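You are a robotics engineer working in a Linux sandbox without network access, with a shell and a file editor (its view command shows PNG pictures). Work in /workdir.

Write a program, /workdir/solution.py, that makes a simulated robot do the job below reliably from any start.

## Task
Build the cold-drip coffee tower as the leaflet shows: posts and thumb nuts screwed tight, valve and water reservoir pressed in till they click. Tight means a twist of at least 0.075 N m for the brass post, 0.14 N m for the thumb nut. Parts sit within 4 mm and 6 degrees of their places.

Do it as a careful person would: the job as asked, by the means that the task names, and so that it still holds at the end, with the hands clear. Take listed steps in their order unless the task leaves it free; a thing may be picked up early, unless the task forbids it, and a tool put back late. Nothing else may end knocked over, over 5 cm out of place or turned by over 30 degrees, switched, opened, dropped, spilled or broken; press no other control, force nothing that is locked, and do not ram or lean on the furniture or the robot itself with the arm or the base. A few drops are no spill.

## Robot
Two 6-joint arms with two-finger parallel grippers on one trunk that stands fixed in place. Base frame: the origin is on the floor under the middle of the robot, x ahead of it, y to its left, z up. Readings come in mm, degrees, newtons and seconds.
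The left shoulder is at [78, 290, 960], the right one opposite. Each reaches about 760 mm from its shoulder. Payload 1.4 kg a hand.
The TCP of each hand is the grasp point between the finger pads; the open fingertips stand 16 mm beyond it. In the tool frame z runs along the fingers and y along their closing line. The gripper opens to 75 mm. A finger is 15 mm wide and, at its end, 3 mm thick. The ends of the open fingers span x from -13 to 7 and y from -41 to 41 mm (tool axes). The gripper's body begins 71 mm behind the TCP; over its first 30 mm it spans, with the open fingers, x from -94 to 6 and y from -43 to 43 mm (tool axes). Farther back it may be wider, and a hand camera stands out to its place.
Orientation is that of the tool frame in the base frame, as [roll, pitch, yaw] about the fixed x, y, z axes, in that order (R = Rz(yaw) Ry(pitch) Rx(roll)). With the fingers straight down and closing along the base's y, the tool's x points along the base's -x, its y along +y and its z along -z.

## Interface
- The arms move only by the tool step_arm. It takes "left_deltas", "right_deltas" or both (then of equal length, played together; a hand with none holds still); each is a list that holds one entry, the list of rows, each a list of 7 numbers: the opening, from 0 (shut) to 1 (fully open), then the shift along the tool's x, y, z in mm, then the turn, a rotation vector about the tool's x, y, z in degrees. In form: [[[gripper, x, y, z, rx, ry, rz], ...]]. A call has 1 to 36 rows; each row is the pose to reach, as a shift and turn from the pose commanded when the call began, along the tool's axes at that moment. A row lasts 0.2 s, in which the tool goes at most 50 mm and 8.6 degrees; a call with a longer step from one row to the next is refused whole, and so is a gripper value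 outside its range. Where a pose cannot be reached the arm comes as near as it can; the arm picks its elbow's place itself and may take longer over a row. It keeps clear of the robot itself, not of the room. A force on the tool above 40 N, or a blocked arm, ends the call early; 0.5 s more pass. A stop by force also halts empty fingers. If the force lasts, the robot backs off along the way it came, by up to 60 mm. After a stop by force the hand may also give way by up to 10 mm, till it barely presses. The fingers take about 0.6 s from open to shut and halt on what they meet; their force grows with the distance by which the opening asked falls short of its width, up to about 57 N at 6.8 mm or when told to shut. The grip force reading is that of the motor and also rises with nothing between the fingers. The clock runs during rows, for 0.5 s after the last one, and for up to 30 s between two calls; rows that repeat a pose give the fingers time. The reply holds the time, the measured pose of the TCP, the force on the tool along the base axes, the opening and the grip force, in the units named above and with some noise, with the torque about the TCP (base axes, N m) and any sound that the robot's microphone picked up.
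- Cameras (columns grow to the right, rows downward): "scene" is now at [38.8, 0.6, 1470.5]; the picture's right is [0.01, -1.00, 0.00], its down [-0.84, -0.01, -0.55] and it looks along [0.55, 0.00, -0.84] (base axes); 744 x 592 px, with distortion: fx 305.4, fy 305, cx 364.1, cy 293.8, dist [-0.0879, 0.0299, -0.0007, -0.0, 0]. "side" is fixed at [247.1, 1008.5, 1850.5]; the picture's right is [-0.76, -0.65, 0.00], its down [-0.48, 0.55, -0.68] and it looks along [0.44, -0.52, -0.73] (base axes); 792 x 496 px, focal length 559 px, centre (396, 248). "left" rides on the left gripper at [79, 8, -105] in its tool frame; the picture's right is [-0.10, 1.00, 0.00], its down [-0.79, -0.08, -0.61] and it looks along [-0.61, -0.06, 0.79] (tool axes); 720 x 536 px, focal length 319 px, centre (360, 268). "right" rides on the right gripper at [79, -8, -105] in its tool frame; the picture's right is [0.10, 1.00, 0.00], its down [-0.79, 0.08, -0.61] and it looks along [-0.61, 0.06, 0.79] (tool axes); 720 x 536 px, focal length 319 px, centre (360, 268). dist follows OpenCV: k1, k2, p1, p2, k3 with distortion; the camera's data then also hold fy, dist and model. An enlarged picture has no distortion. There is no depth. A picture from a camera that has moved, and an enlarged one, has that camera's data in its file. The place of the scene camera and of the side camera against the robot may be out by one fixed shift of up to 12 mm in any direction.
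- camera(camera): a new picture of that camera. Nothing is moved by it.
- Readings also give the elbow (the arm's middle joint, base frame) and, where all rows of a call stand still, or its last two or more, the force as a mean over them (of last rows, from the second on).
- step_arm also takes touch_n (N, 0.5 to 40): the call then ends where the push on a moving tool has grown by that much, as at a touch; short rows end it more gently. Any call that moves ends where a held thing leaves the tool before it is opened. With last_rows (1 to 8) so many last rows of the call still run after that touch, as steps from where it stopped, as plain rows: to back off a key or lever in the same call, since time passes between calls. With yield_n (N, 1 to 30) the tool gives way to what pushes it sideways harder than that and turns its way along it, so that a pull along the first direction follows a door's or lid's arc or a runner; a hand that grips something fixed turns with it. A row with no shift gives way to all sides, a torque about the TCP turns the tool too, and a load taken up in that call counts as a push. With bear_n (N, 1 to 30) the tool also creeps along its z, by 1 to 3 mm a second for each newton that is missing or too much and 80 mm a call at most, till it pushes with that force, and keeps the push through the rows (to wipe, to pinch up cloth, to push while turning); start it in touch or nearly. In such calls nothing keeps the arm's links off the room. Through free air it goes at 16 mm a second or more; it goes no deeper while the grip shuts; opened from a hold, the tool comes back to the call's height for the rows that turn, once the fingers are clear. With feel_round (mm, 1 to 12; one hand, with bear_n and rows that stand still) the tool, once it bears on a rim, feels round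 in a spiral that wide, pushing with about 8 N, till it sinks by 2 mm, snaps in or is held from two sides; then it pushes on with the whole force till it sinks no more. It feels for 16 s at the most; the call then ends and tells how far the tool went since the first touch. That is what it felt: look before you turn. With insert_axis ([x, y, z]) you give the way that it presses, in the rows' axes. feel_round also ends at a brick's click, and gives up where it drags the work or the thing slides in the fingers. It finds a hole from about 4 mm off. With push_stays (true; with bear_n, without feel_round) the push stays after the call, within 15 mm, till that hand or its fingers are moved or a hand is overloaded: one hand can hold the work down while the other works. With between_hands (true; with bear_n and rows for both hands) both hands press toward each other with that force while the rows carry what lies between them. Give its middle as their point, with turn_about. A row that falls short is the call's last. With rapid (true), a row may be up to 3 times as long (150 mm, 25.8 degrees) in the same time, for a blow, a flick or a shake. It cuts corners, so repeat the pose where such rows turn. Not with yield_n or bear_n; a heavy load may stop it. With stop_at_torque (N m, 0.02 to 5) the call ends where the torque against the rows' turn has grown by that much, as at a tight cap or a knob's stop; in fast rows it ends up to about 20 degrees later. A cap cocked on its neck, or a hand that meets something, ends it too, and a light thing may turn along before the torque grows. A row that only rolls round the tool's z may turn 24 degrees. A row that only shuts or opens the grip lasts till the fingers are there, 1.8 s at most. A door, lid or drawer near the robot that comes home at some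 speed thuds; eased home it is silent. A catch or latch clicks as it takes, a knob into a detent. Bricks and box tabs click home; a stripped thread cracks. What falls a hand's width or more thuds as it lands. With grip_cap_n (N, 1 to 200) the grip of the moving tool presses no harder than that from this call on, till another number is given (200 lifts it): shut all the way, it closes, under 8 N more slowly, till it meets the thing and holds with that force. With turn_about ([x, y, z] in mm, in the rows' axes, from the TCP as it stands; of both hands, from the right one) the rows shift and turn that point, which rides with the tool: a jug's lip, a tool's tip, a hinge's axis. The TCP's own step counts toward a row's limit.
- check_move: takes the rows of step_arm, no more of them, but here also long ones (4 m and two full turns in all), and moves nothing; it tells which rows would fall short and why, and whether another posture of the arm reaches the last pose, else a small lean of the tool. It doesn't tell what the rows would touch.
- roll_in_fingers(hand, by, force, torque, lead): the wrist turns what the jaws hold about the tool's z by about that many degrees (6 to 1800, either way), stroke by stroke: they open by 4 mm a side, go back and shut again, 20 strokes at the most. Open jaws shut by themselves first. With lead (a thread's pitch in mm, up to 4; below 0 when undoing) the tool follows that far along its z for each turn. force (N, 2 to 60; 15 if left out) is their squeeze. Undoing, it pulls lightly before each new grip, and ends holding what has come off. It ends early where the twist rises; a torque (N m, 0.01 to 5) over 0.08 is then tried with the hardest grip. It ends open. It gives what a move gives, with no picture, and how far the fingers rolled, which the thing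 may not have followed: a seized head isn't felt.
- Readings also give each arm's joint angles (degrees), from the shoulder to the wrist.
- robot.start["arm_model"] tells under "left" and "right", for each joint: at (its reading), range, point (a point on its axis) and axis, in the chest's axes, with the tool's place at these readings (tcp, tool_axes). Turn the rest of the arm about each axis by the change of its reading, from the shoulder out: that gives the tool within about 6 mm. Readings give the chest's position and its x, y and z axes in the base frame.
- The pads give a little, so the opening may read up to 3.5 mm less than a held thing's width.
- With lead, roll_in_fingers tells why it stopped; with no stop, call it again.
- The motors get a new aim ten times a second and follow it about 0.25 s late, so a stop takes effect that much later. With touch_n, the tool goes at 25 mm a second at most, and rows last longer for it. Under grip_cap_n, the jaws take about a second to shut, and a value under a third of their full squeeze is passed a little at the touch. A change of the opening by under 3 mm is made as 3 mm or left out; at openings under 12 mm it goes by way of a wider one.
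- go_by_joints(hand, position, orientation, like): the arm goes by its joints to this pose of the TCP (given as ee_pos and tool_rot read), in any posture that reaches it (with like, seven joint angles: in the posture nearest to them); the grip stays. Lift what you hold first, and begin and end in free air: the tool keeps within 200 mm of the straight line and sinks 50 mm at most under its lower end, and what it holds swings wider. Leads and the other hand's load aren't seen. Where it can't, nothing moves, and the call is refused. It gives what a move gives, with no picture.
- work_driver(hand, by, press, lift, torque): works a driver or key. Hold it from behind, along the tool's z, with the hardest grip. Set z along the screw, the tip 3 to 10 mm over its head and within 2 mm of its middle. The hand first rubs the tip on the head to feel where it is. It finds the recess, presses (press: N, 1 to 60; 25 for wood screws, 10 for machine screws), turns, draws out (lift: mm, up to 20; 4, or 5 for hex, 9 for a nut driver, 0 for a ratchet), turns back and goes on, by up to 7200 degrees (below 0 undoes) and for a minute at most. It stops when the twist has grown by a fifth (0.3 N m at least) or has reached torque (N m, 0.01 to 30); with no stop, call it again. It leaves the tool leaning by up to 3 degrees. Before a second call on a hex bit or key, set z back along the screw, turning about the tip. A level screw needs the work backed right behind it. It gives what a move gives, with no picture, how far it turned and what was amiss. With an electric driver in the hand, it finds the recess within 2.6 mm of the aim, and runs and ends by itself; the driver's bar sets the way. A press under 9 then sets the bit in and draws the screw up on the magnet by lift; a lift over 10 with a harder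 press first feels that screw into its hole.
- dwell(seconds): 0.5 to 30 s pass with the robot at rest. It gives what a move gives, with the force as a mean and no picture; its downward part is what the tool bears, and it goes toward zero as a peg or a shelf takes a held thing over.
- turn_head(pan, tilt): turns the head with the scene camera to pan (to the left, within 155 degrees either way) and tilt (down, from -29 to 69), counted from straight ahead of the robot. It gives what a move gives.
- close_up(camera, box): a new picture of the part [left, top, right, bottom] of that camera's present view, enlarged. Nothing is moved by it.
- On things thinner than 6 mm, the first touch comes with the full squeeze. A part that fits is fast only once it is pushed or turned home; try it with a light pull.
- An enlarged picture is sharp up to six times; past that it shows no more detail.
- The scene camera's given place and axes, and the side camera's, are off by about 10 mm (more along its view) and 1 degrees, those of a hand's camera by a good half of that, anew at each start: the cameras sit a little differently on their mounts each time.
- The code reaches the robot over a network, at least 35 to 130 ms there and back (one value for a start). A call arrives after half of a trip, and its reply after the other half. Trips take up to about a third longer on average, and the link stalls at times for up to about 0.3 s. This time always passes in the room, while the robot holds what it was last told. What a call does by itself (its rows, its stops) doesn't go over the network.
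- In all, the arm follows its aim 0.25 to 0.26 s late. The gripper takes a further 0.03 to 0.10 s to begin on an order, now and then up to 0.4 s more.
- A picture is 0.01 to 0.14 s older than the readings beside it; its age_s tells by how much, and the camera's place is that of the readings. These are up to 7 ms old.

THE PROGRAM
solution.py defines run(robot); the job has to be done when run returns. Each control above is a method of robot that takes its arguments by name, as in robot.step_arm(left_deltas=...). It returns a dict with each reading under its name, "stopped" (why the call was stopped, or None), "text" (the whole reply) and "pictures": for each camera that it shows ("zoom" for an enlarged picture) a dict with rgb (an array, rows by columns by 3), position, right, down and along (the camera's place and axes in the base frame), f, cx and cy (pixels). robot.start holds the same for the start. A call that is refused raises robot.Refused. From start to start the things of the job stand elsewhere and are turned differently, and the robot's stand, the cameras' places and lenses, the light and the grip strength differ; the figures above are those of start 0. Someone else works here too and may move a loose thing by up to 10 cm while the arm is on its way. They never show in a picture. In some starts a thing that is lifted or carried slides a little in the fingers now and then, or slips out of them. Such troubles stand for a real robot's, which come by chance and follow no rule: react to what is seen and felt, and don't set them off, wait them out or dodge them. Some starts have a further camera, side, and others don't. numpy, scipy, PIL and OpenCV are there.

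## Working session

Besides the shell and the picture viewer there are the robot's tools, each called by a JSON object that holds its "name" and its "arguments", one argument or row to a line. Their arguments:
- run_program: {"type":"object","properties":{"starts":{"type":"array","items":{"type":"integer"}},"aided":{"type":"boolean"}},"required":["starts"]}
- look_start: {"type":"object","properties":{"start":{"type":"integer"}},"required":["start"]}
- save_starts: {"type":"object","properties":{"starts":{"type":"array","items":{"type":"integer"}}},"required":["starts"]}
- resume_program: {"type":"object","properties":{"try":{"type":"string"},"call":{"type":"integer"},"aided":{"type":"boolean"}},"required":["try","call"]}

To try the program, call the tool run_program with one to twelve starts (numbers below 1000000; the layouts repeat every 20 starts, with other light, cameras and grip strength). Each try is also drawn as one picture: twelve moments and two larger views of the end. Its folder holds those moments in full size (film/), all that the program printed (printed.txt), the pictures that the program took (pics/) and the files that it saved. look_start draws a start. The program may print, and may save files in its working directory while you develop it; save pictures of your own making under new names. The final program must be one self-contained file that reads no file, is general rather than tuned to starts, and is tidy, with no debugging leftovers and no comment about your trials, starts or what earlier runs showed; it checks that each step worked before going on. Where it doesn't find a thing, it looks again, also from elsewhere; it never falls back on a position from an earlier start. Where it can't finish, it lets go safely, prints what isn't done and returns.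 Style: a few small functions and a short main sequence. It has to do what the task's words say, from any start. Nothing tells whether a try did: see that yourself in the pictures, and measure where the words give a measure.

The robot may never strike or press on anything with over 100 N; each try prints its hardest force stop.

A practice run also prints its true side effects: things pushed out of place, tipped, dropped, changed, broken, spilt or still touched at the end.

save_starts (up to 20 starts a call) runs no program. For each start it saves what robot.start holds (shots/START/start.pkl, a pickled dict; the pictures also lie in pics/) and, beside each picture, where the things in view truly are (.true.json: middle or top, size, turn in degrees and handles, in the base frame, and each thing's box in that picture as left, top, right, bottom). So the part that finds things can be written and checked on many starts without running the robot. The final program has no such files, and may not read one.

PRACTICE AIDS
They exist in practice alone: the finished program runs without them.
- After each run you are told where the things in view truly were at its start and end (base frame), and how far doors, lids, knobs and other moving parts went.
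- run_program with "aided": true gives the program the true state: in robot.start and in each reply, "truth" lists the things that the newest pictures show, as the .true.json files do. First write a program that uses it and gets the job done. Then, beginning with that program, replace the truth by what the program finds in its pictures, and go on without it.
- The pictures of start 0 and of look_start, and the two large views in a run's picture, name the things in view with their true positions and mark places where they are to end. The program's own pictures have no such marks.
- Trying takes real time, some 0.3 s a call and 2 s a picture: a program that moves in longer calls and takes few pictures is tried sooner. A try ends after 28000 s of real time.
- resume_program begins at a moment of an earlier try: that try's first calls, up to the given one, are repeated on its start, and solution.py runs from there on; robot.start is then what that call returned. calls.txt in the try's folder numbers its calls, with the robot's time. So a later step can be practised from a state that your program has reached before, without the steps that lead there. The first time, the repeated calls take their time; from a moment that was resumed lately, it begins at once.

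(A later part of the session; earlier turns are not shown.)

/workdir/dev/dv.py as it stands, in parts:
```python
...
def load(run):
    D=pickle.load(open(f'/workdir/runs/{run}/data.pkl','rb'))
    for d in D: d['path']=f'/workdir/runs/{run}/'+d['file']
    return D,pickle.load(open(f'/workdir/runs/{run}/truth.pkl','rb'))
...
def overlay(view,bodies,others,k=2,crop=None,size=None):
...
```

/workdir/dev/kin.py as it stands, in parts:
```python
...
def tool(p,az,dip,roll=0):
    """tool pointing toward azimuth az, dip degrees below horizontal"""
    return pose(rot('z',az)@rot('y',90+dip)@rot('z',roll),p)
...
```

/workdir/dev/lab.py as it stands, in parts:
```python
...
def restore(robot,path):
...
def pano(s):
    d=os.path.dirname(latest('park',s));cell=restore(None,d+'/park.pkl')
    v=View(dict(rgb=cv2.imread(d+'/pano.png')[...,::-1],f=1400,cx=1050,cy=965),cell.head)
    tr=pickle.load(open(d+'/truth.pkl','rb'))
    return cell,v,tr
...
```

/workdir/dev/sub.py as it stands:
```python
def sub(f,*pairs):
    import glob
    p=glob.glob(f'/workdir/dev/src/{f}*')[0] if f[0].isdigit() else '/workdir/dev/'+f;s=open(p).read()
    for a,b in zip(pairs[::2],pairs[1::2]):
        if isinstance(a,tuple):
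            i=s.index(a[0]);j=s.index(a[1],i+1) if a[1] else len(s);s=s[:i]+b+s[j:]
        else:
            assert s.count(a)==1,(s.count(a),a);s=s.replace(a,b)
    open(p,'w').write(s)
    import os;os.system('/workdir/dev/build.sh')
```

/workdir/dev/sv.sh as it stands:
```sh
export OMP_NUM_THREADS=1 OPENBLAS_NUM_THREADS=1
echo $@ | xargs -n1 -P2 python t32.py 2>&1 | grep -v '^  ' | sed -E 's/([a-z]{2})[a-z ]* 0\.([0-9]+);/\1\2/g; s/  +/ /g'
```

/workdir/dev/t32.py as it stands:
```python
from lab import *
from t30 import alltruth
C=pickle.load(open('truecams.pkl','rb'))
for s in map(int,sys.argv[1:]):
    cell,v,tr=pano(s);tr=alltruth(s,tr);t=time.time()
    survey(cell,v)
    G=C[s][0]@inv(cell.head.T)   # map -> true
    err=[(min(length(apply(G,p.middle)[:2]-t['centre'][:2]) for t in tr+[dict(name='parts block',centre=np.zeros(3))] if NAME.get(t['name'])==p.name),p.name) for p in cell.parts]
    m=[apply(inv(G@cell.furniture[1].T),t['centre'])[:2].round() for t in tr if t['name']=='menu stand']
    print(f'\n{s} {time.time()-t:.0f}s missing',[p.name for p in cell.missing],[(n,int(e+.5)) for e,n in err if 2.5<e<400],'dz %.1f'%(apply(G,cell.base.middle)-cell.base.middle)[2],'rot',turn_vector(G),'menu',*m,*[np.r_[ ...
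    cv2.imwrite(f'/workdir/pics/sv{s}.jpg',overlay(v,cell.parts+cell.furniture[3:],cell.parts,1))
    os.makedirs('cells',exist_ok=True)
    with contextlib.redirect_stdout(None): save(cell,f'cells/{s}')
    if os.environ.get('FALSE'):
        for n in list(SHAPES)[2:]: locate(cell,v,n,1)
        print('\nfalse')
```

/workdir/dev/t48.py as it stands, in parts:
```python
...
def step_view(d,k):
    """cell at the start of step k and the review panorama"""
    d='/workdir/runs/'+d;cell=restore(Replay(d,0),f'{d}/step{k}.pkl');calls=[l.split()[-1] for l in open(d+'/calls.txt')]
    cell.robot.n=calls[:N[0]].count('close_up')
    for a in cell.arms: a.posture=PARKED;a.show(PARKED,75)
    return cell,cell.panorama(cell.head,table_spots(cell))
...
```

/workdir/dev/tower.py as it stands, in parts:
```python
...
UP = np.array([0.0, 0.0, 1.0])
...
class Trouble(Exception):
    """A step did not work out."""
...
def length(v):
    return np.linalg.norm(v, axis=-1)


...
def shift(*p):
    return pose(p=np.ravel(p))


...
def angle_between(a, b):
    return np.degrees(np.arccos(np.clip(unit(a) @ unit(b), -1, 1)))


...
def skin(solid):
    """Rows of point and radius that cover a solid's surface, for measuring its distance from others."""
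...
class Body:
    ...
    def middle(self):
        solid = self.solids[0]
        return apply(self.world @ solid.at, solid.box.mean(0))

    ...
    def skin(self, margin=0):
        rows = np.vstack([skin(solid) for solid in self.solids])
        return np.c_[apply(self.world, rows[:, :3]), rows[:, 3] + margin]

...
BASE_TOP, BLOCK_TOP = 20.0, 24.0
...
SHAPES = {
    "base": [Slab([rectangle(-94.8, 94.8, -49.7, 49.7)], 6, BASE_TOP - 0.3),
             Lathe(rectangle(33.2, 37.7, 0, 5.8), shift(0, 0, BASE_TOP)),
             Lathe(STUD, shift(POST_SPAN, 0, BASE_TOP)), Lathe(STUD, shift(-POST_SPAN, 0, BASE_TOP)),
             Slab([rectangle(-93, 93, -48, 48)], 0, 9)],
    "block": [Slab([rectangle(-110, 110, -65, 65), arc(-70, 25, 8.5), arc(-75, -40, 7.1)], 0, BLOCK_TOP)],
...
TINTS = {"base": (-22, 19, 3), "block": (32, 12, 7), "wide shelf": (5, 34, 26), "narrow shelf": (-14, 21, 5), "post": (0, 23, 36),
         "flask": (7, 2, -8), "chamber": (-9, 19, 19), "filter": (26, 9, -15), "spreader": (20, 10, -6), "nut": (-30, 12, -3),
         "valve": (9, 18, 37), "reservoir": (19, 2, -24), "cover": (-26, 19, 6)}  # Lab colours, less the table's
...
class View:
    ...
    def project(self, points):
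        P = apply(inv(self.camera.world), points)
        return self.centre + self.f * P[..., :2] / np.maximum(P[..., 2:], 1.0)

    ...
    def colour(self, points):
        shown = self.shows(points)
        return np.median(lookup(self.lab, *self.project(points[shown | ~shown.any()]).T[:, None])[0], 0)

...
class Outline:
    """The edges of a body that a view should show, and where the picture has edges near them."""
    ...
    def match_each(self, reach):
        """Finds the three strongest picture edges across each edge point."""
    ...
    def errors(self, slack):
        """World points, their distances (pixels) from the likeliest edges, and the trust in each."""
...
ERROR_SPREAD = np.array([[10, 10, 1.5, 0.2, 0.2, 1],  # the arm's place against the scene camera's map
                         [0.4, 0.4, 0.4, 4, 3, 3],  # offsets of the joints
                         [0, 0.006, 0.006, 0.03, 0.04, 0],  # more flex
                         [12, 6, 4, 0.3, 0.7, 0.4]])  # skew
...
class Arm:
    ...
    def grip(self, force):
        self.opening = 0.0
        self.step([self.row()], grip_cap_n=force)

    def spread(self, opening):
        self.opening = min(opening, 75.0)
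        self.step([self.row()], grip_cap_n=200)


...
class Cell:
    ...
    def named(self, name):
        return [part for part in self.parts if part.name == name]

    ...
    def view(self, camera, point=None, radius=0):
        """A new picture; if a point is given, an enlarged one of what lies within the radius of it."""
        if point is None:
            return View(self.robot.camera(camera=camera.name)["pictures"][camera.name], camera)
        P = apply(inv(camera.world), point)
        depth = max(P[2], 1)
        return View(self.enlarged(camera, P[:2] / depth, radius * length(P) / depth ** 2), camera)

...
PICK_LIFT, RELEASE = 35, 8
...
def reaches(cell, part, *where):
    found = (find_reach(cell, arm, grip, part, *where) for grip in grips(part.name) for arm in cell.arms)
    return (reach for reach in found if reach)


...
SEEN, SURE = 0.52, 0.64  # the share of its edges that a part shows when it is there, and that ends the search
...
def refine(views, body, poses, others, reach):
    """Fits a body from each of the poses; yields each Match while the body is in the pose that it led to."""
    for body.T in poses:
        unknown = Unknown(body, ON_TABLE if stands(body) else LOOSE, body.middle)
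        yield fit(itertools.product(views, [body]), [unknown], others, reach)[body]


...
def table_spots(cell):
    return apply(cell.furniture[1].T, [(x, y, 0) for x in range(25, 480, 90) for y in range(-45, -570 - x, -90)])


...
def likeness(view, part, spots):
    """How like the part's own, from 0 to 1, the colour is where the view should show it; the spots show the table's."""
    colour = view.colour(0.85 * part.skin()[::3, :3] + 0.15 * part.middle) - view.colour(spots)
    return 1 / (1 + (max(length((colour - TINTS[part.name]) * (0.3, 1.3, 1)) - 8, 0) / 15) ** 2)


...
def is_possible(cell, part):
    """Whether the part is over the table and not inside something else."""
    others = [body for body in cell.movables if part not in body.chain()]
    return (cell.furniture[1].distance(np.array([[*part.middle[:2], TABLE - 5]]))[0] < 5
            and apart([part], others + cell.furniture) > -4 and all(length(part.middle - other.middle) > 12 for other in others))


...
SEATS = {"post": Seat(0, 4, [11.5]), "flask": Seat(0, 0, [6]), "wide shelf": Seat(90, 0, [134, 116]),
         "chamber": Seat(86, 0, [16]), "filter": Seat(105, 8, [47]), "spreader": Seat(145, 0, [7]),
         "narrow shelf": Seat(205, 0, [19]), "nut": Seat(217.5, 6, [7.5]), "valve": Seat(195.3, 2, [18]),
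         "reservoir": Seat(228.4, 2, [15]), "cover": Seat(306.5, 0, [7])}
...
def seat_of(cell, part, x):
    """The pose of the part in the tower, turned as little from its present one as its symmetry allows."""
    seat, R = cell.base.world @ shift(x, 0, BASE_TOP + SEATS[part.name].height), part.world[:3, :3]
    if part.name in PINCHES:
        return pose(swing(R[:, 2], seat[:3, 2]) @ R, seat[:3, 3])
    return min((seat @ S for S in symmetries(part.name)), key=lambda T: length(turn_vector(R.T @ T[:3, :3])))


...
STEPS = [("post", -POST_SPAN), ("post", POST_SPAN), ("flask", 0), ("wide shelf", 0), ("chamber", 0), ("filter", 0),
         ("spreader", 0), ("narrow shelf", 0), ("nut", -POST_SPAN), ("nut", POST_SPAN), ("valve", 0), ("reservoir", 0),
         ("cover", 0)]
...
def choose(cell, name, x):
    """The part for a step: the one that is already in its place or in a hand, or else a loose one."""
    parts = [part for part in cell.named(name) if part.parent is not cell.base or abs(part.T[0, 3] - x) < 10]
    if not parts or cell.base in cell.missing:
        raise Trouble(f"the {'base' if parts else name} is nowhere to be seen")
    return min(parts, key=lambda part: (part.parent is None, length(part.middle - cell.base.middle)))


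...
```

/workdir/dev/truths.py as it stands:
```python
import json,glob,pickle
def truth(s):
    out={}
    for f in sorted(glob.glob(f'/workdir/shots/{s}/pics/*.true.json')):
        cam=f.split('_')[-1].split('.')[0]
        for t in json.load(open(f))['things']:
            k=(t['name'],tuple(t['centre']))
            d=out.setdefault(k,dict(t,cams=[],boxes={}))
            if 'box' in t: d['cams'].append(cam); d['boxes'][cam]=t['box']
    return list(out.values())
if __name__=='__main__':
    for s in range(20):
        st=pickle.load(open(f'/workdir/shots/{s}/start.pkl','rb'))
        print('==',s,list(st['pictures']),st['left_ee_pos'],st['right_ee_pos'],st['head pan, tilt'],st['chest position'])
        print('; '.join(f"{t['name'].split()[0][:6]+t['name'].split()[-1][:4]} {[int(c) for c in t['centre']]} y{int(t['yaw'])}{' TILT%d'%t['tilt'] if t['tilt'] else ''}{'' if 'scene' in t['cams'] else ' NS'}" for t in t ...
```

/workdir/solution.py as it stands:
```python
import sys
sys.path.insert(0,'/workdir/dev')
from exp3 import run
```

```bash
cd /workdir/dev; head -c 900 ../runs/028_start54/printed.txt; echo; python -c "
from truths import truth
for t in truth(14):
    print(t['name'],t['centre'],t['yaw'],t['tilt']) if t['name'] in ('drip valve','parts block','water reservoir','drip tower base') else 0
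"; cat st.py; cat build.sh
```

```text
base 0.49; block 0.86; wide shelf 0.59; narrow shelf 0.62; post 0.88; post 0.86; flask 0.61; chamber 0.69; filter 0.72; spreader 0.78; nut 0.59; nut 0.57; valve 0.34; reservoir 0.72; cover 0.81; step0@54 w226 valve 0.34; valve 0.48; post [-75   0 872] | step1@194 w636 post [-75   0 872] post [ 75  -1 872] | step2@294 w894 flask [ -1   1 797] | step3@337 w962 wide shelf [  1  -1 856] | step4@458 w1162 chamber [ -1   2 879] | step5@506 w1240 Trying the filter again: the left hand did not get its grip.
filter 0.77; filter [  0   1 885] | step6@569 w1338 Trying the spreader again: no grip brought the spreader from where it lay to its place.
spreader 0.87; Trying the spreader again: no grip brought the spreader from where it lay to its place.
spreader 0.86; spreader [  1   2 915] | step7@658 w1479 [677] STOPPED stopped in row 6 (right hand): the held thing left the tool; the commanded pose is
drip tower base [624.0, 144.0, 755.0] -130.0 0
drip valve [389.0, 48.0, 765.0] 126.0 4
water reservoir [331.0, 276.0, 769.0] 157.0 90
parts block [412.0, -38.0, 757.0] -130.0 0
"""per-step digest of harness runs"""
import sys,glob,re
for d in sorted(glob.glob(f'/workdir/runs/{sys.argv[1]}*')):
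    print('\n'+d[-11:],end='');tw=[]
    for l in open(d+'/moves.txt').read().splitlines()+['0 ## STEP 0 .']:
        w=l.split()
        if w[1]=='LOOK':
            for n,p,s in re.findall(r'\| (\D+) (\d+),(\S+)',l):
                if 'name' in dir() and n==name and int(p)>25 and "'scene'" in l and "['scene']" not in l: low=min(low,float(s))
        if w[1]!='##': continue
        if w[2]=='STEP':
            if 'low' in dir() and low<.55: print(f'low{low}',end='')
            if tw: print(f'{len(tw)}x{sw}',tw[-4:],end='')
            name=' '.join(w[4:]);low=1;tw=[];print('\n ',name,end=' ')
        elif w[2]=='twist': tw.append(float(w[3]));sw=w[4]
        elif w[2]=='TROUBLE': print('T:'+' '.join(w[3:9]),end=' ')
        elif 'aside' in w: i=w.index('aside');print(f'{w[i+1]}/{float(w[i+3]):.0f}',end=' ')
#!/bin/bash
cat /workdir/dev/src/*.py > /workdir/dev/tower.py
```

```bash
cd /workdir/dev; export OMP_NUM_THREADS=1 OPENBLAS_NUM_THREADS=1; cat > t50.py <<'E'
from t48 import *
d='028_start54'
T=restore(None,f'/workdir/runs/{d}/step3.pkl').named('valve')[0].T
tiles=[]
for k in (0,3):
    cell,v=step_view(d,k)
    for p in [b for b in cell.parts+cell.missing if b.name=='valve']+[cell.base]*(k==0):
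        m=next(refine([v],p,[T if p.name=='valve' else p.T],cell.movables,4));sp=table_spots(cell)
        print(d,k,m,likeness(v,p,sp),v.colour(0.85 * p.skin()[::3, :3] + 0.15 * p.middle) - v.colour(sp),TINTS[p.name],is_possible(cell,p),v.grain)
        r=70 if p.name=='valve' else 210
        u=v.project(p.middle).astype(int);c=lambda im:cv2.resize(im[u[1]-r:u[1]+r,u[0]-r:u[0]+r],(420,420))
        tiles.append(np.vstack([c(v.rgb[...,::-1]),c(overlay(v,[p],cell.movables,1))]))
cv2.imwrite('/tmp/a.png',np.hstack(tiles))
E
python t50.py
```

```text
028_start54 0 Match(points=188, share=np.float64(0.6127513912727925)) 0.48177219209277855 [12.25  4.54 21.25] (9, 18, 37) True 0.3990559
028_start54 0 Match(points=723, share=np.float64(0.6419462289654247)) 0.7624780652228467 [-14.62   7.2   -2.27] (-22, 19, 3) True 0.3990559
028_start54 3 Match(points=190, share=np.float64(0.6460256054873535)) 0.45360463486777935 [15.34  5.01 19.41] (9, 18, 37) True 0.39710933
```

View /tmp/a.png

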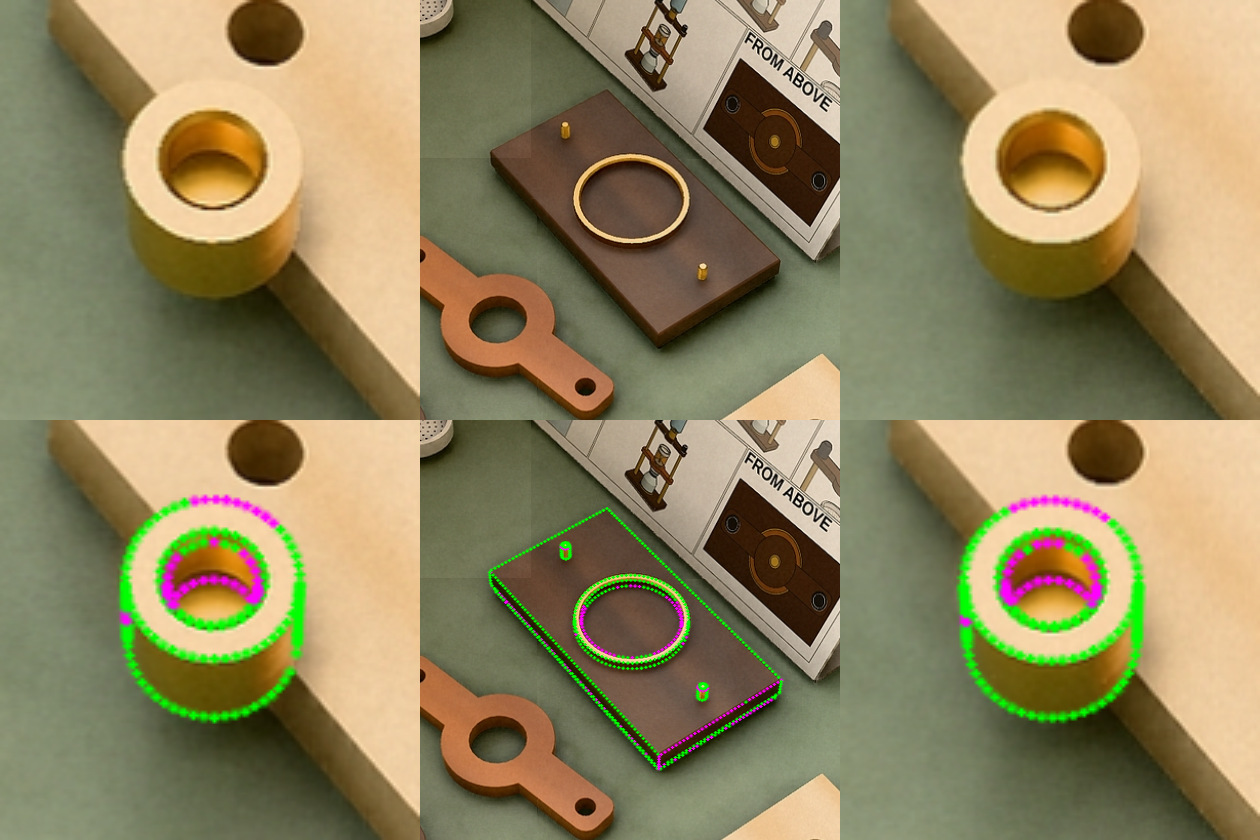

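```bash
cd /workdir/dev; export OMP_NUM_THREADS=1 OPENBLAS_NUM_THREADS=1; cat > t51.py <<'E'
from t48 import *
R=[]
def take(tag,cell,v):
    sp=table_spots(cell);tc=v.colour(sp)
    for p in cell.parts:
        o=Outline(v,p,cell.movables);o.match_each(1.2)
        R.append((tag,p.name,v.colour(0.85 * p.skin()[::3, :3] + 0.15 * p.middle),tc,o.errors(.9)[2].mean(),p.T[2,2]))
for s in range(20,40):
    c0,v,_=pano(s);cell=restore(None,f'cells_v2/{s}.pkl');v.camera=cell.head;take(s,cell,v)
for d in '031_start52 030_start50 030_start45 030_start44 031_start51 031_start55 028_start41 028_start53 028_start54'.split():
    take(int(d[-2:]),*step_view(d,0))
pickle.dump(R,open('colours.pkl','wb'))
E
python t51.py; cat > t52.py <<'E'
from lab import *
R=pickle.load(open('colours.pkl','rb'));W=np.array([.3,1.3,1])
def like(c,n,lo,hi,T=TINTS,free=8):
    t=W*T[n];c=W*c;k=np.clip(c@t/(t@t),lo,hi);return 1/(1+(max(length(c-k*t)-free,0)/15)**2)
print('table',np.min([r[3] for r in R],0),np.max([r[3] for r in R],0))
for n in SHAPES:
    X=[r for r in R if r[1]==n];C=np.array([r[2]-r[3] for r in X]);S=np.array([r[4] for r in X])
    print(f'{n:13}',C.min(0).round(),C.max(0).round(),'share',np.sort(S)[:3],*[np.sort([like(c,n,*k)*s for c,s in zip(C,S)])[:3] for k in ((1,1),(.7,1.3),(.6,1.4))])
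for k in ((1,1),(.7,1.3),(.6,1.4)): print(k,np.mean([like(r[2]-r[3],n,*k) for r in R for n in SHAPES if n!=r[1]]))
E
python t52.py
```

```text
table [ 45.61 -10.2   10.39] [77.89  0.78 23.46]
base          [-41.   7.  -2.] [-15.  21.   8.] share [0.63 0.64 0.68] [0.49 0.57 0.68] [0.63 0.64 0.68] [0.63 0.64 0.68]
block         [16. -1. -1.] [35. 12. 13.] share [0.83 0.84 0.84] [0.6  0.77 0.82] [0.79 0.83 0.84] [0.83 0.84 0.84]
wide shelf    [-11.  21.  16.] [ 5. 38. 32.] share [0.9  0.9  0.91] [0.59 0.72 0.89] [0.9  0.9  0.91] [0.9  0.9  0.91]
narrow shelf  [-29.   8.  -2.] [-12.  23.  10.] share [0.87 0.89 0.9 ] [0.61 0.74 0.85] [0.87 0.88 0.89] [0.87 0.89 0.9 ]
post          [-15.  14.  29.] [ 4. 26. 42.] share [0.75 0.77 0.78] [0.75 0.75 0.75] [0.75 0.76 0.77] [0.75 0.76 0.77]
flask         [-15.  -6. -10.] [ 6.  2. -2.] share [0.61 0.64 0.64] [0.61 0.61 0.62] [0.61 0.62 0.64] [0.61 0.62 0.64]
chamber       [-27.   9.  11.] [-4. 25. 30.] share [0.63 0.68 0.71] [0.63 0.66 0.66] [0.63 0.68 0.71] [0.63 0.68 0.71]
filter        [ 11.  -0. -19.] [ 34.  10. -12.] share [0.67 0.67 0.68] [0.67 0.67 0.68] [0.67 0.67 0.68] [0.67 0.67 0.68]
spreader      [-14.   2.  -9.] [29. 12.  0.] share [0.81 0.82 0.83] [0.78 0.78 0.79] [0.8  0.81 0.82] [0.8  0.81 0.82]
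nut           [-45.   3.  -7.] [-26.  12.   3.] share [0.54 0.56 0.56] [0.54 0.55 0.56] [0.54 0.56 0.56] [0.54 0.56 0.56]
valve         [-17.  12.  24.] [13. 25. 50.] share [0.51 0.72 0.73] [0.51 0.58 0.63] [0.51 0.72 0.73] [0.51 0.72 0.73]
reservoir     [ -5.  -8. -29.] [ 30.   3. -11.] share [0.54 0.58 0.58] [0.53 0.54 0.58] [0.54 0.58 0.58] [0.54 0.58 0.58]
cover         [-40.  10.   6.] [-19.  23.  13.] share [0.76 0.76 0.77] [0.76 0.76 0.77] [0.76 0.76 0.77] [0.76 0.76 0.77]
(1, 1) 0.44745473616076675
(0.7, 1.3) 0.5510765552399558
(0.6, 1.4) 0.5816319048963692
```

```bash
cd /workdir/dev; cat sv_all.txt | cut -c1-230
```

```text
(no output)
```

```bash
cd /workdir/dev; export OMP_NUM_THREADS=1 OPENBLAS_NUM_THREADS=1; pkill xargs; pkill -f t32.py; sleep 1; cat sv_all.txt | cut -c1-200; python - <<'E'
from sub import sub
sub('60',('    colour = view.colour(0.85','\n\ndef guesses'),'''    colour = view.colour(0.85 * part.skin()[::3, :3] + 0.15 * part.middle) - view.colour(spots)
    tints = np.outer(np.linspace(0.7, 1.2, 6), TINTS[part.name])
    return 1 / (1 + (max(length((colour - tints) * (0.3, 1.3, 1)).min() - 8, 0) / 15) ** 2)
''','(arm, SEEN - 0.08)','(arm, cell.strictness)')
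sub('70','''raise Trouble(f"no grip brought the {part.name} from where it lay to its place")''','''raise Trouble(f"the {part.name} had to be laid better first")''')
sub('80','''tells whether it rose."""''','''returns that twist, if it rose."""''','''asked:
            return True''','''asked:
            return twists[-1]''','''            arm.spread(shut)
    return False
''','''            arm.spread(shut)
''','''    part.T = shift(x, 0, BASE_TOP + height)
''','''    part.T = shift(x, 0, BASE_TOP + height)
    print(f"The {part.name} is screwed down" + (f", with a twist of {felt:.2f} N m." if felt else " as far as it goes."))
''')
E
cp tower.py ../solution.py; cp tower.py tower_v3.py
(time nice -n 19 bash sv.sh $(seq 20 39) > sv_all.txt) 2> sv_time.txt &
sleep 1
```

```text
(no output)
```

{"name": "run_program", "arguments": {
  "starts": [60,61,62]
}}

```text
start 60: the program ran to its end; ended at 1302 s after 804 calls; force stops 0; side effects: none; picture: runs/032_start60/film.png
truly, at the start (base frame, mm): drip tower base middle [637.0, 41.0, 755.0], turned -98.0 degrees; wide-holed shelf middle [512.0, 39.0, 746.0], turned -98.0 degrees; narrow-holed shelf middle [362.0, -55.0, 746.0], turned 62.0 degrees; coffee flask middle [407.0, 155.0, 777.0], turned -158.0 degrees; amber brewing chamber middle [454.0, 301.0, 773.0], turned 19.0 degrees; steel filter middle [440.0, -137.0, 759.0], turned -101.0 degrees; drip spreader middle [621.0, 204.0, 749.0], turned -122.0 degrees; reservoir cover middle [595.0, 350.0, 754.0], turned 116.0 degrees; brass post middle [564.0, -237.0, 876.0], turned -105.0 degrees; thumb nut middle [495.0, -208.0, 776.0], turned -105.0 degrees; brass post middle [548.0, -299.0, 876.0], turned -105.0 degrees; thumb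 nut middle [478.0, -271.0, 776.0], turned -105.0 degrees; drip valve middle [516.0, -126.0, 766.0], turned -105.0 degrees; water reservoir middle [454.0, 116.0, 769.0], turned 154.0 degrees; parts block middle [536.0, -208.0, 757.0], turned -105.0 degrees
truly, at the end (base frame, mm): drip tower base middle [637.0, 41.0, 755.0], turned -98.0 degrees; wide-holed shelf middle [638.0, 40.0, 856.0], turned -98.0 degrees; narrow-holed shelf middle [362.0, -55.0, 746.0], turned 62.0 degrees; coffee flask middle [637.0, 40.0, 797.0], turned -158.0 degrees; amber brewing chamber middle [638.0, 39.0, 879.0], turned -2.0 degrees; steel filter middle [487.0, -9.0, 759.0], turned -92.0 degrees; drip spreader middle [621.0, 204.0, 749.0], turned -122.0 degrees; reservoir cover middle [595.0, 350.0, 754.0], turned 116.0 degrees; brass post middle [647.0, 115.0, 872.0], turned -74.0 degrees; thumb nut middle [495.0, -208.0, 776.0], turned -105.0 degrees; brass post middle [627.0, -34.0, 872.0], turned -74.0 degrees; thumb nut middle [478.0, -271.0, 776.0], turned -105.0 degrees; drip valve middle [516.0, -126.0, 766.0], turned -105.0 degrees; water reservoir middle [449.0, 118.0, 769.0], turned 153.0 degrees
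The post is screwed down, with a twist of 0.30 N m.
The post is screwed down, with a twist of 0.15 N m.
Trying the chamber again: the chamber is not where it was expected.
Trying the filter again: the filter had to be laid better first.
Trying the filter again: the filter had to be laid better first.
Trying the filter again: the filter had to be laid better first.
Trying the filter again: the filter had to be laid better first.
Trying the filter again: the filter had to be laid better first.
Trying the filter again: the filter had to be laid better first.
Trying the filter again: the filter had to be laid better first.
Trying the filter again: the filter had to be laid better first.
Trying the filter again: the filter had to be laid better first.
Trying the filter again: the filter had to be laid better first.
Trying the filter again: the filter had to be laid better first.
Trying the filter again: the filter had to be laid better first.
Stopping, as the filter could not be mounted. Not done: filter, spreader, narrow shelf, nut, nut, valve, reservoir, cover.

start 61: the program ran to its end; ended at 1724 s after 1012 calls; force stops 0; side effects: none; picture: runs/032_start61/film.png
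truly, at the start (base frame, mm): drip tower base middle [531.0, 13.0, 755.0], turned -94.0 degrees; wide-holed shelf middle [425.0, 24.0, 746.0], turned -93.0 degrees; narrow-holed shelf middle [312.0, 40.0, 746.0], turned -107.0 degrees; coffee flask middle [484.0, 310.0, 777.0], turned 1.0 degrees; amber brewing chamber middle [358.0, 214.0, 773.0], turned 158.0 degrees; steel filter middle [270.0, -121.0, 759.0], turned 68.0 degrees; drip spreader middle [548.0, 205.0, 749.0], turned 18.0 degrees; reservoir cover middle [345.0, 306.0, 754.0], turned -22.0 degrees; brass post middle [528.0, -246.0, 876.0], turned -96.0 degrees; thumb nut middle [455.0, -228.0, 776.0], turned -96.0 degrees; brass post middle [522.0, -311.0, 876.0], turned -96.0 degrees; thumb nut middle [448.0, -293.0, 776.0], turned -96.0 degrees; drip valve middle [342.0, -115.0, 756.0], turned -46.0 degrees; water reservoir middle [528.0, -155.0, 792.0], turned -96.0 degrees; parts block middle [496.0, -222.0, 757.0], turned -96.0 degrees
truly, at the end (base frame, mm): drip tower base middle [530.0, 13.0, 755.0], turned -94.0 degrees; wide-holed shelf middle [530.0, 14.0, 856.0], turned -94.0 degrees; narrow-holed shelf middle [530.0, 14.0, 971.0], turned -95.0 degrees; coffee flask middle [532.0, 13.0, 797.0], turned -20.0 degrees; amber brewing chamber middle [532.0, 13.0, 879.0], turned 148.0 degrees; steel filter middle [530.0, 14.0, 885.0], turned 109.0 degrees; drip spreader middle [532.0, 14.0, 915.0], turned -3.0 degrees; reservoir cover middle [530.0, 14.0, 1081.0], turned -102.0 degrees; brass post middle [536.0, 88.0, 872.0], turned -55.0 degrees; thumb nut middle [536.0, 88.0, 989.0], turned -89.0 degrees; brass post middle [525.0, -62.0, 872.0], turned -66.0 degrees; thumb nut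 middle [525.0, -62.0, 989.0], turned -95.0 degrees; drip valve middle [530.0, 14.0, 979.0], turned -133.0 degrees; water reservoir middle [530.0, 14.0, 1031.0], turned -106.0 degrees; menu stand middle [381.0, 611.0, 1006.0], turned -104.0 degrees
truly, parts that move: till key seven slides from 0 (shut) to 4 (open) mm: -0 at the start, -0 to -0 on the way, -0 at the end
The post is screwed down, with a twist of 0.31 N m.
The post is screwed down, with a twist of 0.20 N m.
Trying the flask again: the flask is not where it was expected.
The nut is screwed down, with a twist of 0.43 N m.
The nut is screwed down, with a twist of 0.22 N m.
The tower is built.

start 62: the program ran to its end; ended at 1757 s after 1066 calls; force stops 0; side effects: none; picture: runs/032_start62/film.png
truly, at the start (base frame, mm): drip tower base middle [567.0, 45.0, 755.0], turned -98.0 degrees; wide-holed shelf middle [446.0, 66.0, 746.0], turned -97.0 degrees; narrow-holed shelf middle [296.0, 58.0, 746.0], turned 80.0 degrees; coffee flask middle [466.0, 217.0, 777.0], turned -178.0 degrees; amber brewing chamber middle [484.0, 344.0, 773.0], turned 90.0 degrees; steel filter middle [397.0, -104.0, 759.0], turned 132.0 degrees; drip spreader middle [612.0, 222.0, 749.0], turned -13.0 degrees; reservoir cover middle [399.0, 333.0, 754.0], turned 178.0 degrees; brass post middle [548.0, -242.0, 876.0], turned -98.0 degrees; thumb nut middle [475.0, -221.0, 776.0], turned -98.0 degrees; brass post middle [538.0, -306.0, 876.0], turned -98.0 degrees; thumb nut middle [466.0, -286.0, 776.0], turned -98.0 degrees; drip valve middle [361.0, 12.0, 756.0], turned -9.0 degrees; water reservoir middle [347.0, 122.0, 768.0], turned 163.0 degrees; parts block middle [516.0,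 -217.0, 757.0], turned -98.0 degrees
truly, at the end (base frame, mm): drip tower base middle [566.0, 44.0, 755.0], turned -99.0 degrees; wide-holed shelf middle [565.0, 45.0, 856.0], turned -99.0 degrees; narrow-holed shelf middle [565.0, 44.0, 971.0], turned 81.0 degrees; coffee flask middle [567.0, 44.0, 797.0], turned 171.0 degrees; amber brewing chamber middle [566.0, 44.0, 879.0], turned 49.0 degrees; steel filter middle [565.0, 45.0, 885.0], turned 161.0 degrees; drip spreader middle [566.0, 45.0, 915.0], turned -35.0 degrees; reservoir cover middle [565.0, 43.0, 1081.0], turned 138.0 degrees; brass post middle [577.0, 118.0, 872.0], turned -68.0 degrees; thumb nut middle [577.0, 118.0, 989.0], turned -87.0 degrees; brass post middle [554.0, -30.0, 872.0], turned -73.0 degrees; thumb nut middle [554.0, -30.0, 989.0], turned -111.0 degrees; drip valve middle [565.0, 44.0, 979.0], turned -153.0 degrees; water reservoir middle [565.0, 44.0, 1031.0], turned 14.0 degrees; menu stand middle [428.0, 640.0, 1006.0], turned -106.0 degrees
The post is screwed down, with a twist of 0.28 N m.
The post is screwed down, with a twist of 0.25 N m.
The nut is screwed down, with a twist of 0.39 N m.
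The nut is screwed down, with a twist of 0.45 N m.
The tower is built.
```

```bash
cd /workdir/dev; cat sv_all.txt | cut -c1-200; cat sv_time.txt; cat dry.py dry.sh
```

```text
ba72 bl8 wi91 na88 po91 po9 fl73 ch78 fi75 sp86 nu68 nu58 va72 re74 co76 
20 266s missing [] [] dz -1.1 rot [-0.05 0. 0.5 ] menu [ 492. -217. -3.] [ 494. -667. 180.]
ba72 bl79 wi92 na88 po89 po87 fl71 ch81 fi77 sp86 nu64 nu63 va85 re78 co87 
21 286s missing [] [] dz -1.2 rot [-0.09 0.02 1.07] menu [ 95. 215.] [ 508. -221. -2.] [ 494. -668. -180.]
ba74 bl83 wi9 na84 po9 po88 fl64 ch82 fi76 sp89 nu65 nu65 va86 re66 co83 
22 160s missing [] [] dz -1.0 rot [-0.01 -0.04 -0.29] menu [ 95. 216.] [ 495. -214. 1.] [ 496. -667. -180.]
ba72 bl81 wi84 na83 po86 po84 fl66 ch77 fi77 sp89 nu61 nu66 va89 re71 co77 
23 186s missing [] [] dz -1.1 rot [-0.07 0.02 0.03] menu [ 510. -210. 1.] [ 495. -668. 180.]
ba73 bl75 wi91 na86 po87 po87 fl67 ch77 fi69 sp79 nu62 nu61 va74 re69 co81 
24 123s missing [] [] dz -1.3 rot [-0.08 0.02 1.06] menu [ 500. -213. 2.] [ 496. -667. -179.]
ba74 bl81 wi91 na89 po9 po88 fl65 ch78 fi73 sp83 nu63 nu63 va81 re6 co84 
25 145s missing [] [] dz -1.1 rot [-0.07 -0.04 0.63] menu [ 96. 216.] [ 500. -214. 0.] [ 495. -667. 180.]
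ba75 bl84 wi76 na87 po89 po89 fl67 ch61 fi74 sp85 nu64 nu62 va9 re92 co82 
26 152s missing [] [] dz -1.1 rot [-0.1 -0.06 -0.36] menu [ 95. 215.] [ 497. -214. -1.] [ 496. -667. -180.]
ba74 bl76 wi9 na89 po9 po89 fl65 ch72 fi73 sp88 nu65 nu64 va78 re78 co83 
27 121s missing [] [] dz -1.3 rot [-0.02 0.02 0.54] menu [ 96. 216.] [ 497. -213. -0.] [ 496. -668. -179.]
ba7 bl75 wi89 na9 po9 po9 fl66 ch78 fi75 sp9 nu65 nu65 va81 re72 co81 
28 153s missing [] [] dz -1.1 rot [-0.06 0.01 0.63] menu [ 95. 215.] [ 507. -219. -1.] [ 495. -668. 180.]
ba71 bl78 wi91 na9 po86 po86 fl68 ch78 fi74 sp85 nu62 nu61 va71 re61 co83 
29 165s missing [] [] dz -1.2 rot [-0.05 0.06 0.9 ] menu [ 95. 217.] [ 510. -214. -1.] [ 496. -667. -180.]
ba71 bl83 wi89 na9 po88 po87 fl7 ch73 fi71 sp87 nu6 nu6 va75 re68 co85 
30 141s missing [] [] dz -1.3 rot [-0.02 0.02 0.21] menu [ 95. 216.] [ 504. -215. 1.] [ 496. -667. -180.]
ba75 bl87 wi9 na89 po9 po9 fl66 ch79 fi76 sp86 nu66 nu65 va86 re84 co84 
31 119s missing [] [] dz -0.9 rot [-0.05 0.01 -1.28] menu [ 96. 216.] [ 497. -215. 0.] [ 495. -667. -180.]
ba74 bl83 wi91 na89 po83 po82 fl66 ch82 fi76 sp89 nu64 nu64 va77 re47 co81 
32 158s missing ['reservoir'] [] dz -1.0 rot [-0.04 0.03 -0.58] menu [ 95. 216.] [ 511. -216. -2.] [ 496. -668. 180.]
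ba76 bl78 wi91 na92 po89 po87 fl63 ch73 fi73 sp87 nu64 nu62 va88 re66 co84 
33 168s missing [] [] dz -1.0 rot [-0.04 -0.03 -0.61] menu [ 95. 215.] [ 498. -213. 1.] [ 495. -668. 180.]
ba62 bl81 wi92 na92 po86 po84 fl66 ch72 fi75 sp82 nu6 nu61 va57 re78 co86 
34 184s missing [] [] dz -0.7 rot [-0.06 0.11 0.35] menu [ 500. -213. -0.] [ 495. -668. -180.]
ba75 bl83 wi78 na89 po86 po86 fl7 ch79 fi76 sp89 nu62 nu62 va87 re79 co83 
35 154s missing [] [] dz -1.3 rot [-0.01 0.01 -0.27] menu [ 95. 216.] [ 508. -213. -2.] [ 495. -668. 180.]
ba7 bl82 wi88 na86 po91 po9 fl67 ch8 fi73 sp87 nu62 nu61 va87 re53 co79 
36 202s missing [] [] dz -0.9 rot [-0.01 0.09 0.69] menu [ 95. 215.] [ 497. -224. 0.] [ 495. -668. -180.]
ba74 bl85 wi91 na9 po82 po82 fl72 ch8 fi75 sp89 nu64 nu64 va78 re6 co81 
37 200s missing [] [] dz -1.1 rot [-0.01 0.09 0.42] menu [ 96. 217.] [ 514. -214. -1.] [ 494. -667. 180.]
ba68 bl67 wi91 na9 po8 po8 fl68 ch81 fi68 sp89 nu65 nu62 va91 re74 co78 
38 143s missing [] [] dz -1.1 rot [-0.09 -0.09 1.3 ] menu [ 95. 216.] [ 512. -212. 0.] [ 496. -667. -179.]
ba72 bl81 wi81 na87 po89 po87 fl65 ch67 fi68 sp86 nu65 nu64 va94 re63 co83 
39 162s missing [] [] dz -1.0 rot [-0.03 0.07 0.51] menu [ 498. -215. 1.] [ 495. -668. 180.]

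real	28m40.443s
user	41m47.161s
sys	0m8.444s
"""ideal offline run of the whole sequence on a surveyed cell"""
from lab import *
import lab
lab.note=lambda *a:None
def dry(cell,seed):
    rng=np.random.default_rng(seed);W=dict(calls=0,rows=0,worst=(99,))
    for a in cell.arms:
        if not a.samples and seed<1000: a.errors=rng.normal(size=(4,6))*ERROR_SPREAD*[[0],[.8],[.8],[.8]]
    def send(a,Q,push=0.):
        W['calls']+=1;W['rows']+=len(Q);a.posture=np.array(Q[-1]);a.push=push;a.show(a.posture,a.gap if a.opening==0 and a.gap<a.shut else a.opening)
        if a.opening>0 or not getattr(a,'on',0): a.gap=a.opening;a.on=0
        a.show(a.posture,a.gap);return dict(text='click')
    def grip(a,f):
        a.opening=0.;a.on=1
        for g in np.arange(a.gap,-1,-.5):
            a.show(a.posture,g)
            if apart(cell.parts,a.fingers[:1])+apart(cell.parts,a.fingers[1:])<0 or apart(a.fingers,cell.parts)<-.5: break
        a.gap=max(g,0)
    def grasp(a,g,force=30): a.opening=0.;a.on=1;a.gap=g.width-.6;a.show(a.posture,a.gap)
    def spread(a,o): a.opening=a.gap=min(o,75.);a.on=0;a.show(a.posture,a.gap)
    Arm.shut=99;Arm.send=send;Arm.grip=lambda a,f:None;tower.grasp=grasp;Arm.spread=spread;Arm.learn=lambda a:None
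    tower.sight=lambda *a,**k:None;tower.review=lambda c:None;tower.press_home=lambda c,r,x:release(r)
    def stroke(sw,p,*a): p.tw=getattr(p,'tw',0)+np.ptp(sw.headings);W['sw']=np.ptp(sw.headings);sw.arm.gap=sw.grip.width;return .3*(p.tw>1440)
    tower.stroke=stroke
    return W
if __name__=='__main__':
    s=int(sys.argv[1]);cell=restore(None,f'cells/{s%20+20}.pkl');only=sys.argv[2:]
    C=pickle.load(open('truecams.pkl','rb'))[s%20+20][0]
    if s%20==14: cell.named('valve')[0].T=cell.head.T@inv(C)@pickle.load(open('true_valve.pkl','rb'))[34]
    if s%20==12: cell.named('reservoir')[0].T=cell.head.T@inv(C)@pose(rot('z',-14)@rot('y',53),(693,-144,771))@shift(0,0,-42.5)
    W=dry(cell,s);out=[];P=[];t0=time.time()
    def plan(c,p,*a):
        r=lab._plan(c,p,*a);P.append(''.join(x.arm.name[0].upper() for x in r or []));return r
    tower.plan_grips=plan
    for n,x in STEPS:
        part=choose(cell,n,x);P.clear();W['sw']=''
        try:
            if only and n not in only: raise Trouble('')
            for again in (1,1,1,0):
                try: tower.stand_back(cell);mount(cell,part,x);break
                except Trouble as e:
                    if not again: raise
                    if 'no grip' not in str(e): P.append(f'({str(e)[:20]})')
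            tower.stand_back(cell);out.append(f"{n[:2]}{'+'.join(P)}{W['sw']}")
        except Exception as e:
            if str(e): out.append(f"{n[:2]}{'+'.join(P)}[{str(e)[:28]} @{[f.name for f in traceback.extract_tb(e.__traceback__)][2:]}]".replace("'",''))
            for a in cell.arms: a.held=None;a.posture=PARKED;a.opening=a.gap=75.;a.push=0;a.show(PARKED,75)
        part.parent=cell.base;part.T=shift(x,0,BASE_TOP+SEATS[n].height)
    print(s,'%.0fs'%(time.time()-t0),*out)
export OMP_NUM_THREADS=1 OPENBLAS_NUM_THREADS=1
echo $1 | tr ' ' '\n' | xargs -P2 -I{} python dry.py {} "${@:2}" 2>&1 | sort -n
```

```bash
cd /workdir/dev; export OMP_NUM_THREADS=1 OPENBLAS_NUM_THREADS=1; cp cells_v2/32.pkl cells/32.pkl; cat > t53.py <<'E'
"""how often is there no end reach, over random arm errors"""
from lab import *
s=int(sys.argv[1]);n=int(sys.argv[2]);only=sys.argv[3:];cell=restore(None,f'cells/{s%20+20}.pkl');out=[]
for name,x in STEPS:
    part=choose(cell,name,x);seat=SEATS[name]
    if name in only:
        rng=np.random.default_rng(s);counts=[];used=collections.Counter()
        for k in range(n):
            for a in cell.arms: a.errors=rng.normal(size=(4,6))*ERROR_SPREAD*[[.4],[1],[1],[1]];a.frame.T=a.root
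            R=list(itertools.islice(reaches(cell,part,shift(0,0,seat.rest)@seat_of(cell,part,x),seat.gates[0]+20,RELEASE),3))
            counts.append(len(R));used.update((r.grip.width,round(r.grip.tool[2,3]),round(angle_between(r.grip.tool[:3,2],UP)-90)) for r in R)
        out.append(f"{name[:3]} {''.join(map(str,counts))} {list(used)[:4] if min(counts)<3 else ''}")
    part.parent=cell.base;part.T=shift(x,0,BASE_TOP+seat.height)
print(s,cell.base.middle[:2].round(),*out)
E
time (seq 20 39 | xargs -P2 -I{} python t53.py {} 10 filter | sort)
```

```text
20 [626.  42.] fil 3333333333 
21 [528.   5.] fil 3333333333 
22 [578.  47.] fil 3333333333 
23 [570. -58.] fil 3333333333 
24 [ 572. -178.] fil 3333333333 
25 [588.  79.] fil 3333333333 
26 [641.  -4.] fil 3333333333 
27 [562. 248.] fil 3333333333 
28 [569.  92.] fil 3333333333 
29 [ 619. -100.] fil 3333333333 
30 [ 652. -135.] fil 3333333333 
31 [558. 301.] fil 3333333333 
32 [629.  79.] fil 3333333333 
33 [664. -63.] fil 2222222222 [(11, 43, 38), (11, 42, 30)]
34 [620. 155.] fil 3333333333 
35 [652.  51.] fil 3323333323 [(11, 43, 38), (11, 42, 30)]
36 [604.  22.] fil 3333333333 
37 [562. -60.] fil 3333333333 
38 [529.  92.] fil 3333333333 
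39 [605.  34.] fil 3333333333 
real	0m44.531s
user	1m21.394s
sys	0m1.254s
```

View /workdir/runs/032_start60/film.png

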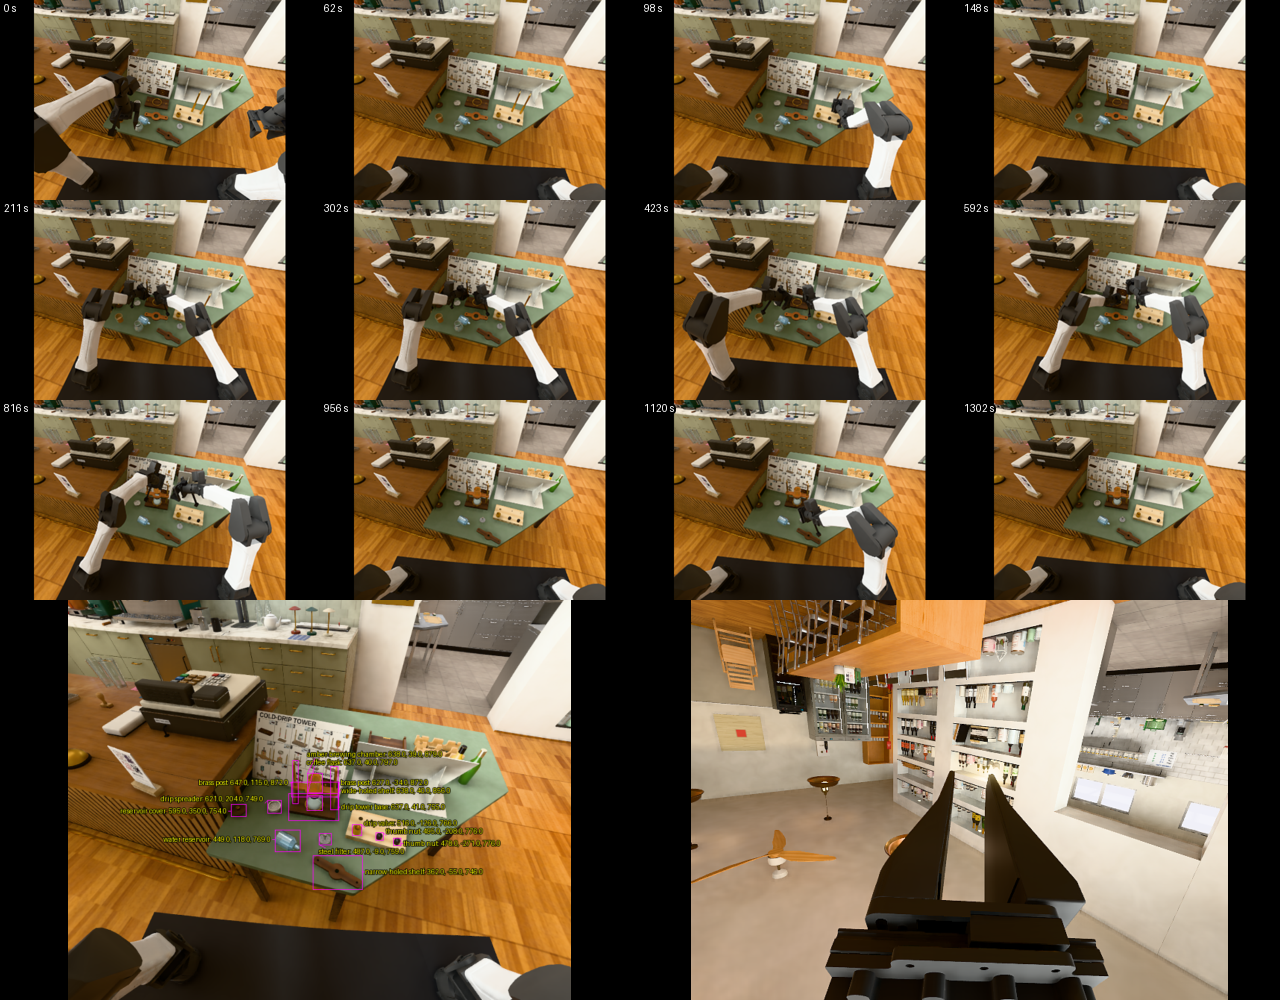

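```bash
cd /workdir/runs/032_start60; ls . film | head -40; ls pics | wc -l; cat pics/$(ls pics | grep json | tail -1) | head -c 600
```

```text
.:
calls.txt
film
film.png
pics
printed.txt
solution.py

film:
00_0s.png
01_62s.png
02_98s.png
03_148s.png
04_211s.png
05_302s.png
06_423s.png
07_592s.png
08_816s.png
09_956s.png
10_1120s.png
11_1302s.png
760
{"position": [49.6, 5.4, 1483.1], "right": [0.0564, -0.9984, 0.0], "down": [-0.7531, -0.0426, -0.6565], "along": [0.6555, 0.037, -0.7543], "f": 1787.4, "cx": 288.0, "cy": 30.8, "age_s": 0.014}
```

```bash
cd /workdir/dev; export OMP_NUM_THREADS=1 OPENBLAS_NUM_THREADS=1; cat > t54.py <<'E'
from lab import *
for s in (20,33):
  cell=restore(None,f'cells/{s}.pkl')
  if s==20: cell.base.T=shift(11,0,0)@cell.base.T
  for b in cell.furniture[1:]: b.T=shift(11*(s==20),0,0)@b.T
  for name,x in STEPS:
    part=choose(cell,name,x);seat=SEATS[name]
    goal=shift(0,0,seat.rest)@seat_of(cell,part,x)
    res=[]
    for room in (1.2,2,3,4,6):
        R=list(itertools.islice(reaches(cell,part,goal,seat.gates[0]+20,RELEASE,room),12))
        res.append(len(R))
        if room==1.2: first_=[(r.arm.name[0],r.grip.width,round(r.grip.tool[2,3]),round(angle_between(r.grip.tool[:3,2],UP)-90)) for r in R]
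    print(s,name,res,first_ if name=='filter' else '')
    if name=='filter':
        for rest in (11,14,18,22):
            print('   rest',rest,[len(list(reaches(cell,part,shift(0,0,rest)@seat_of(cell,part,x),67-rest,RELEASE,room))) for room in (1.2,3,5)])
    part.parent=cell.base;part.T=shift(x,0,BASE_TOP+seat.height)
E
time python t54.py
```

```text
20 post [12, 12, 12, 12, 0] 
20 post [12, 12, 12, 12, 0] 
20 flask [4, 4, 4, 0, 0] 
20 wide shelf [12, 12, 12, 0, 0] 
20 chamber [12, 12, 12, 0, 0] 
20 filter [3, 1, 0, 0, 0] [('l', 11, 43, 38), ('l', 11, 42, 30), ('r', 11, 42, 30)]
   rest 11 [6, 3, 0]
   rest 14 [8, 6, 0]
   rest 18 [16, 12, 0]
   rest 22 [18, 16, 0]
20 spreader [12, 12, 12, 9, 0] 
20 narrow shelf [12, 12, 12, 0, 0] 
20 nut [9, 9, 9, 9, 0] 
20 nut [11, 11, 11, 11, 0] 
20 valve [12, 12, 12, 12, 0] 
20 reservoir [12, 12, 12, 4, 0] 
20 cover [12, 12, 12, 12, 0] 
33 post [12, 12, 12, 12, 0] 
33 post [12, 12, 12, 12, 0] 
33 flask [2, 2, 2, 0, 0] 
33 wide shelf [12, 12, 12, 0, 0] 
33 chamber [11, 11, 11, 0, 0] 
33 filter [2, 1, 0, 0, 0] [('r', 11, 43, 38), ('r', 11, 42, 30)]
   rest 11 [5, 2, 0]
   rest 14 [6, 5, 0]
   rest 18 [14, 10, 0]
   rest 22 [16, 14, 0]
33 spreader [11, 10, 10, 8, 0] 
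33 narrow shelf [12, 12, 12, 0, 0] 
33 nut [10, 10, 10, 10, 0] 
33 nut [10, 9, 9, 9, 0] 
33 valve [12, 12, 12, 12, 0] 
33 reservoir [12, 12, 12, 4, 0] 
33 cover [12, 12, 12, 12, 0] 
real	2m5.579s
user	2m3.480s
sys	0m0.070s
```

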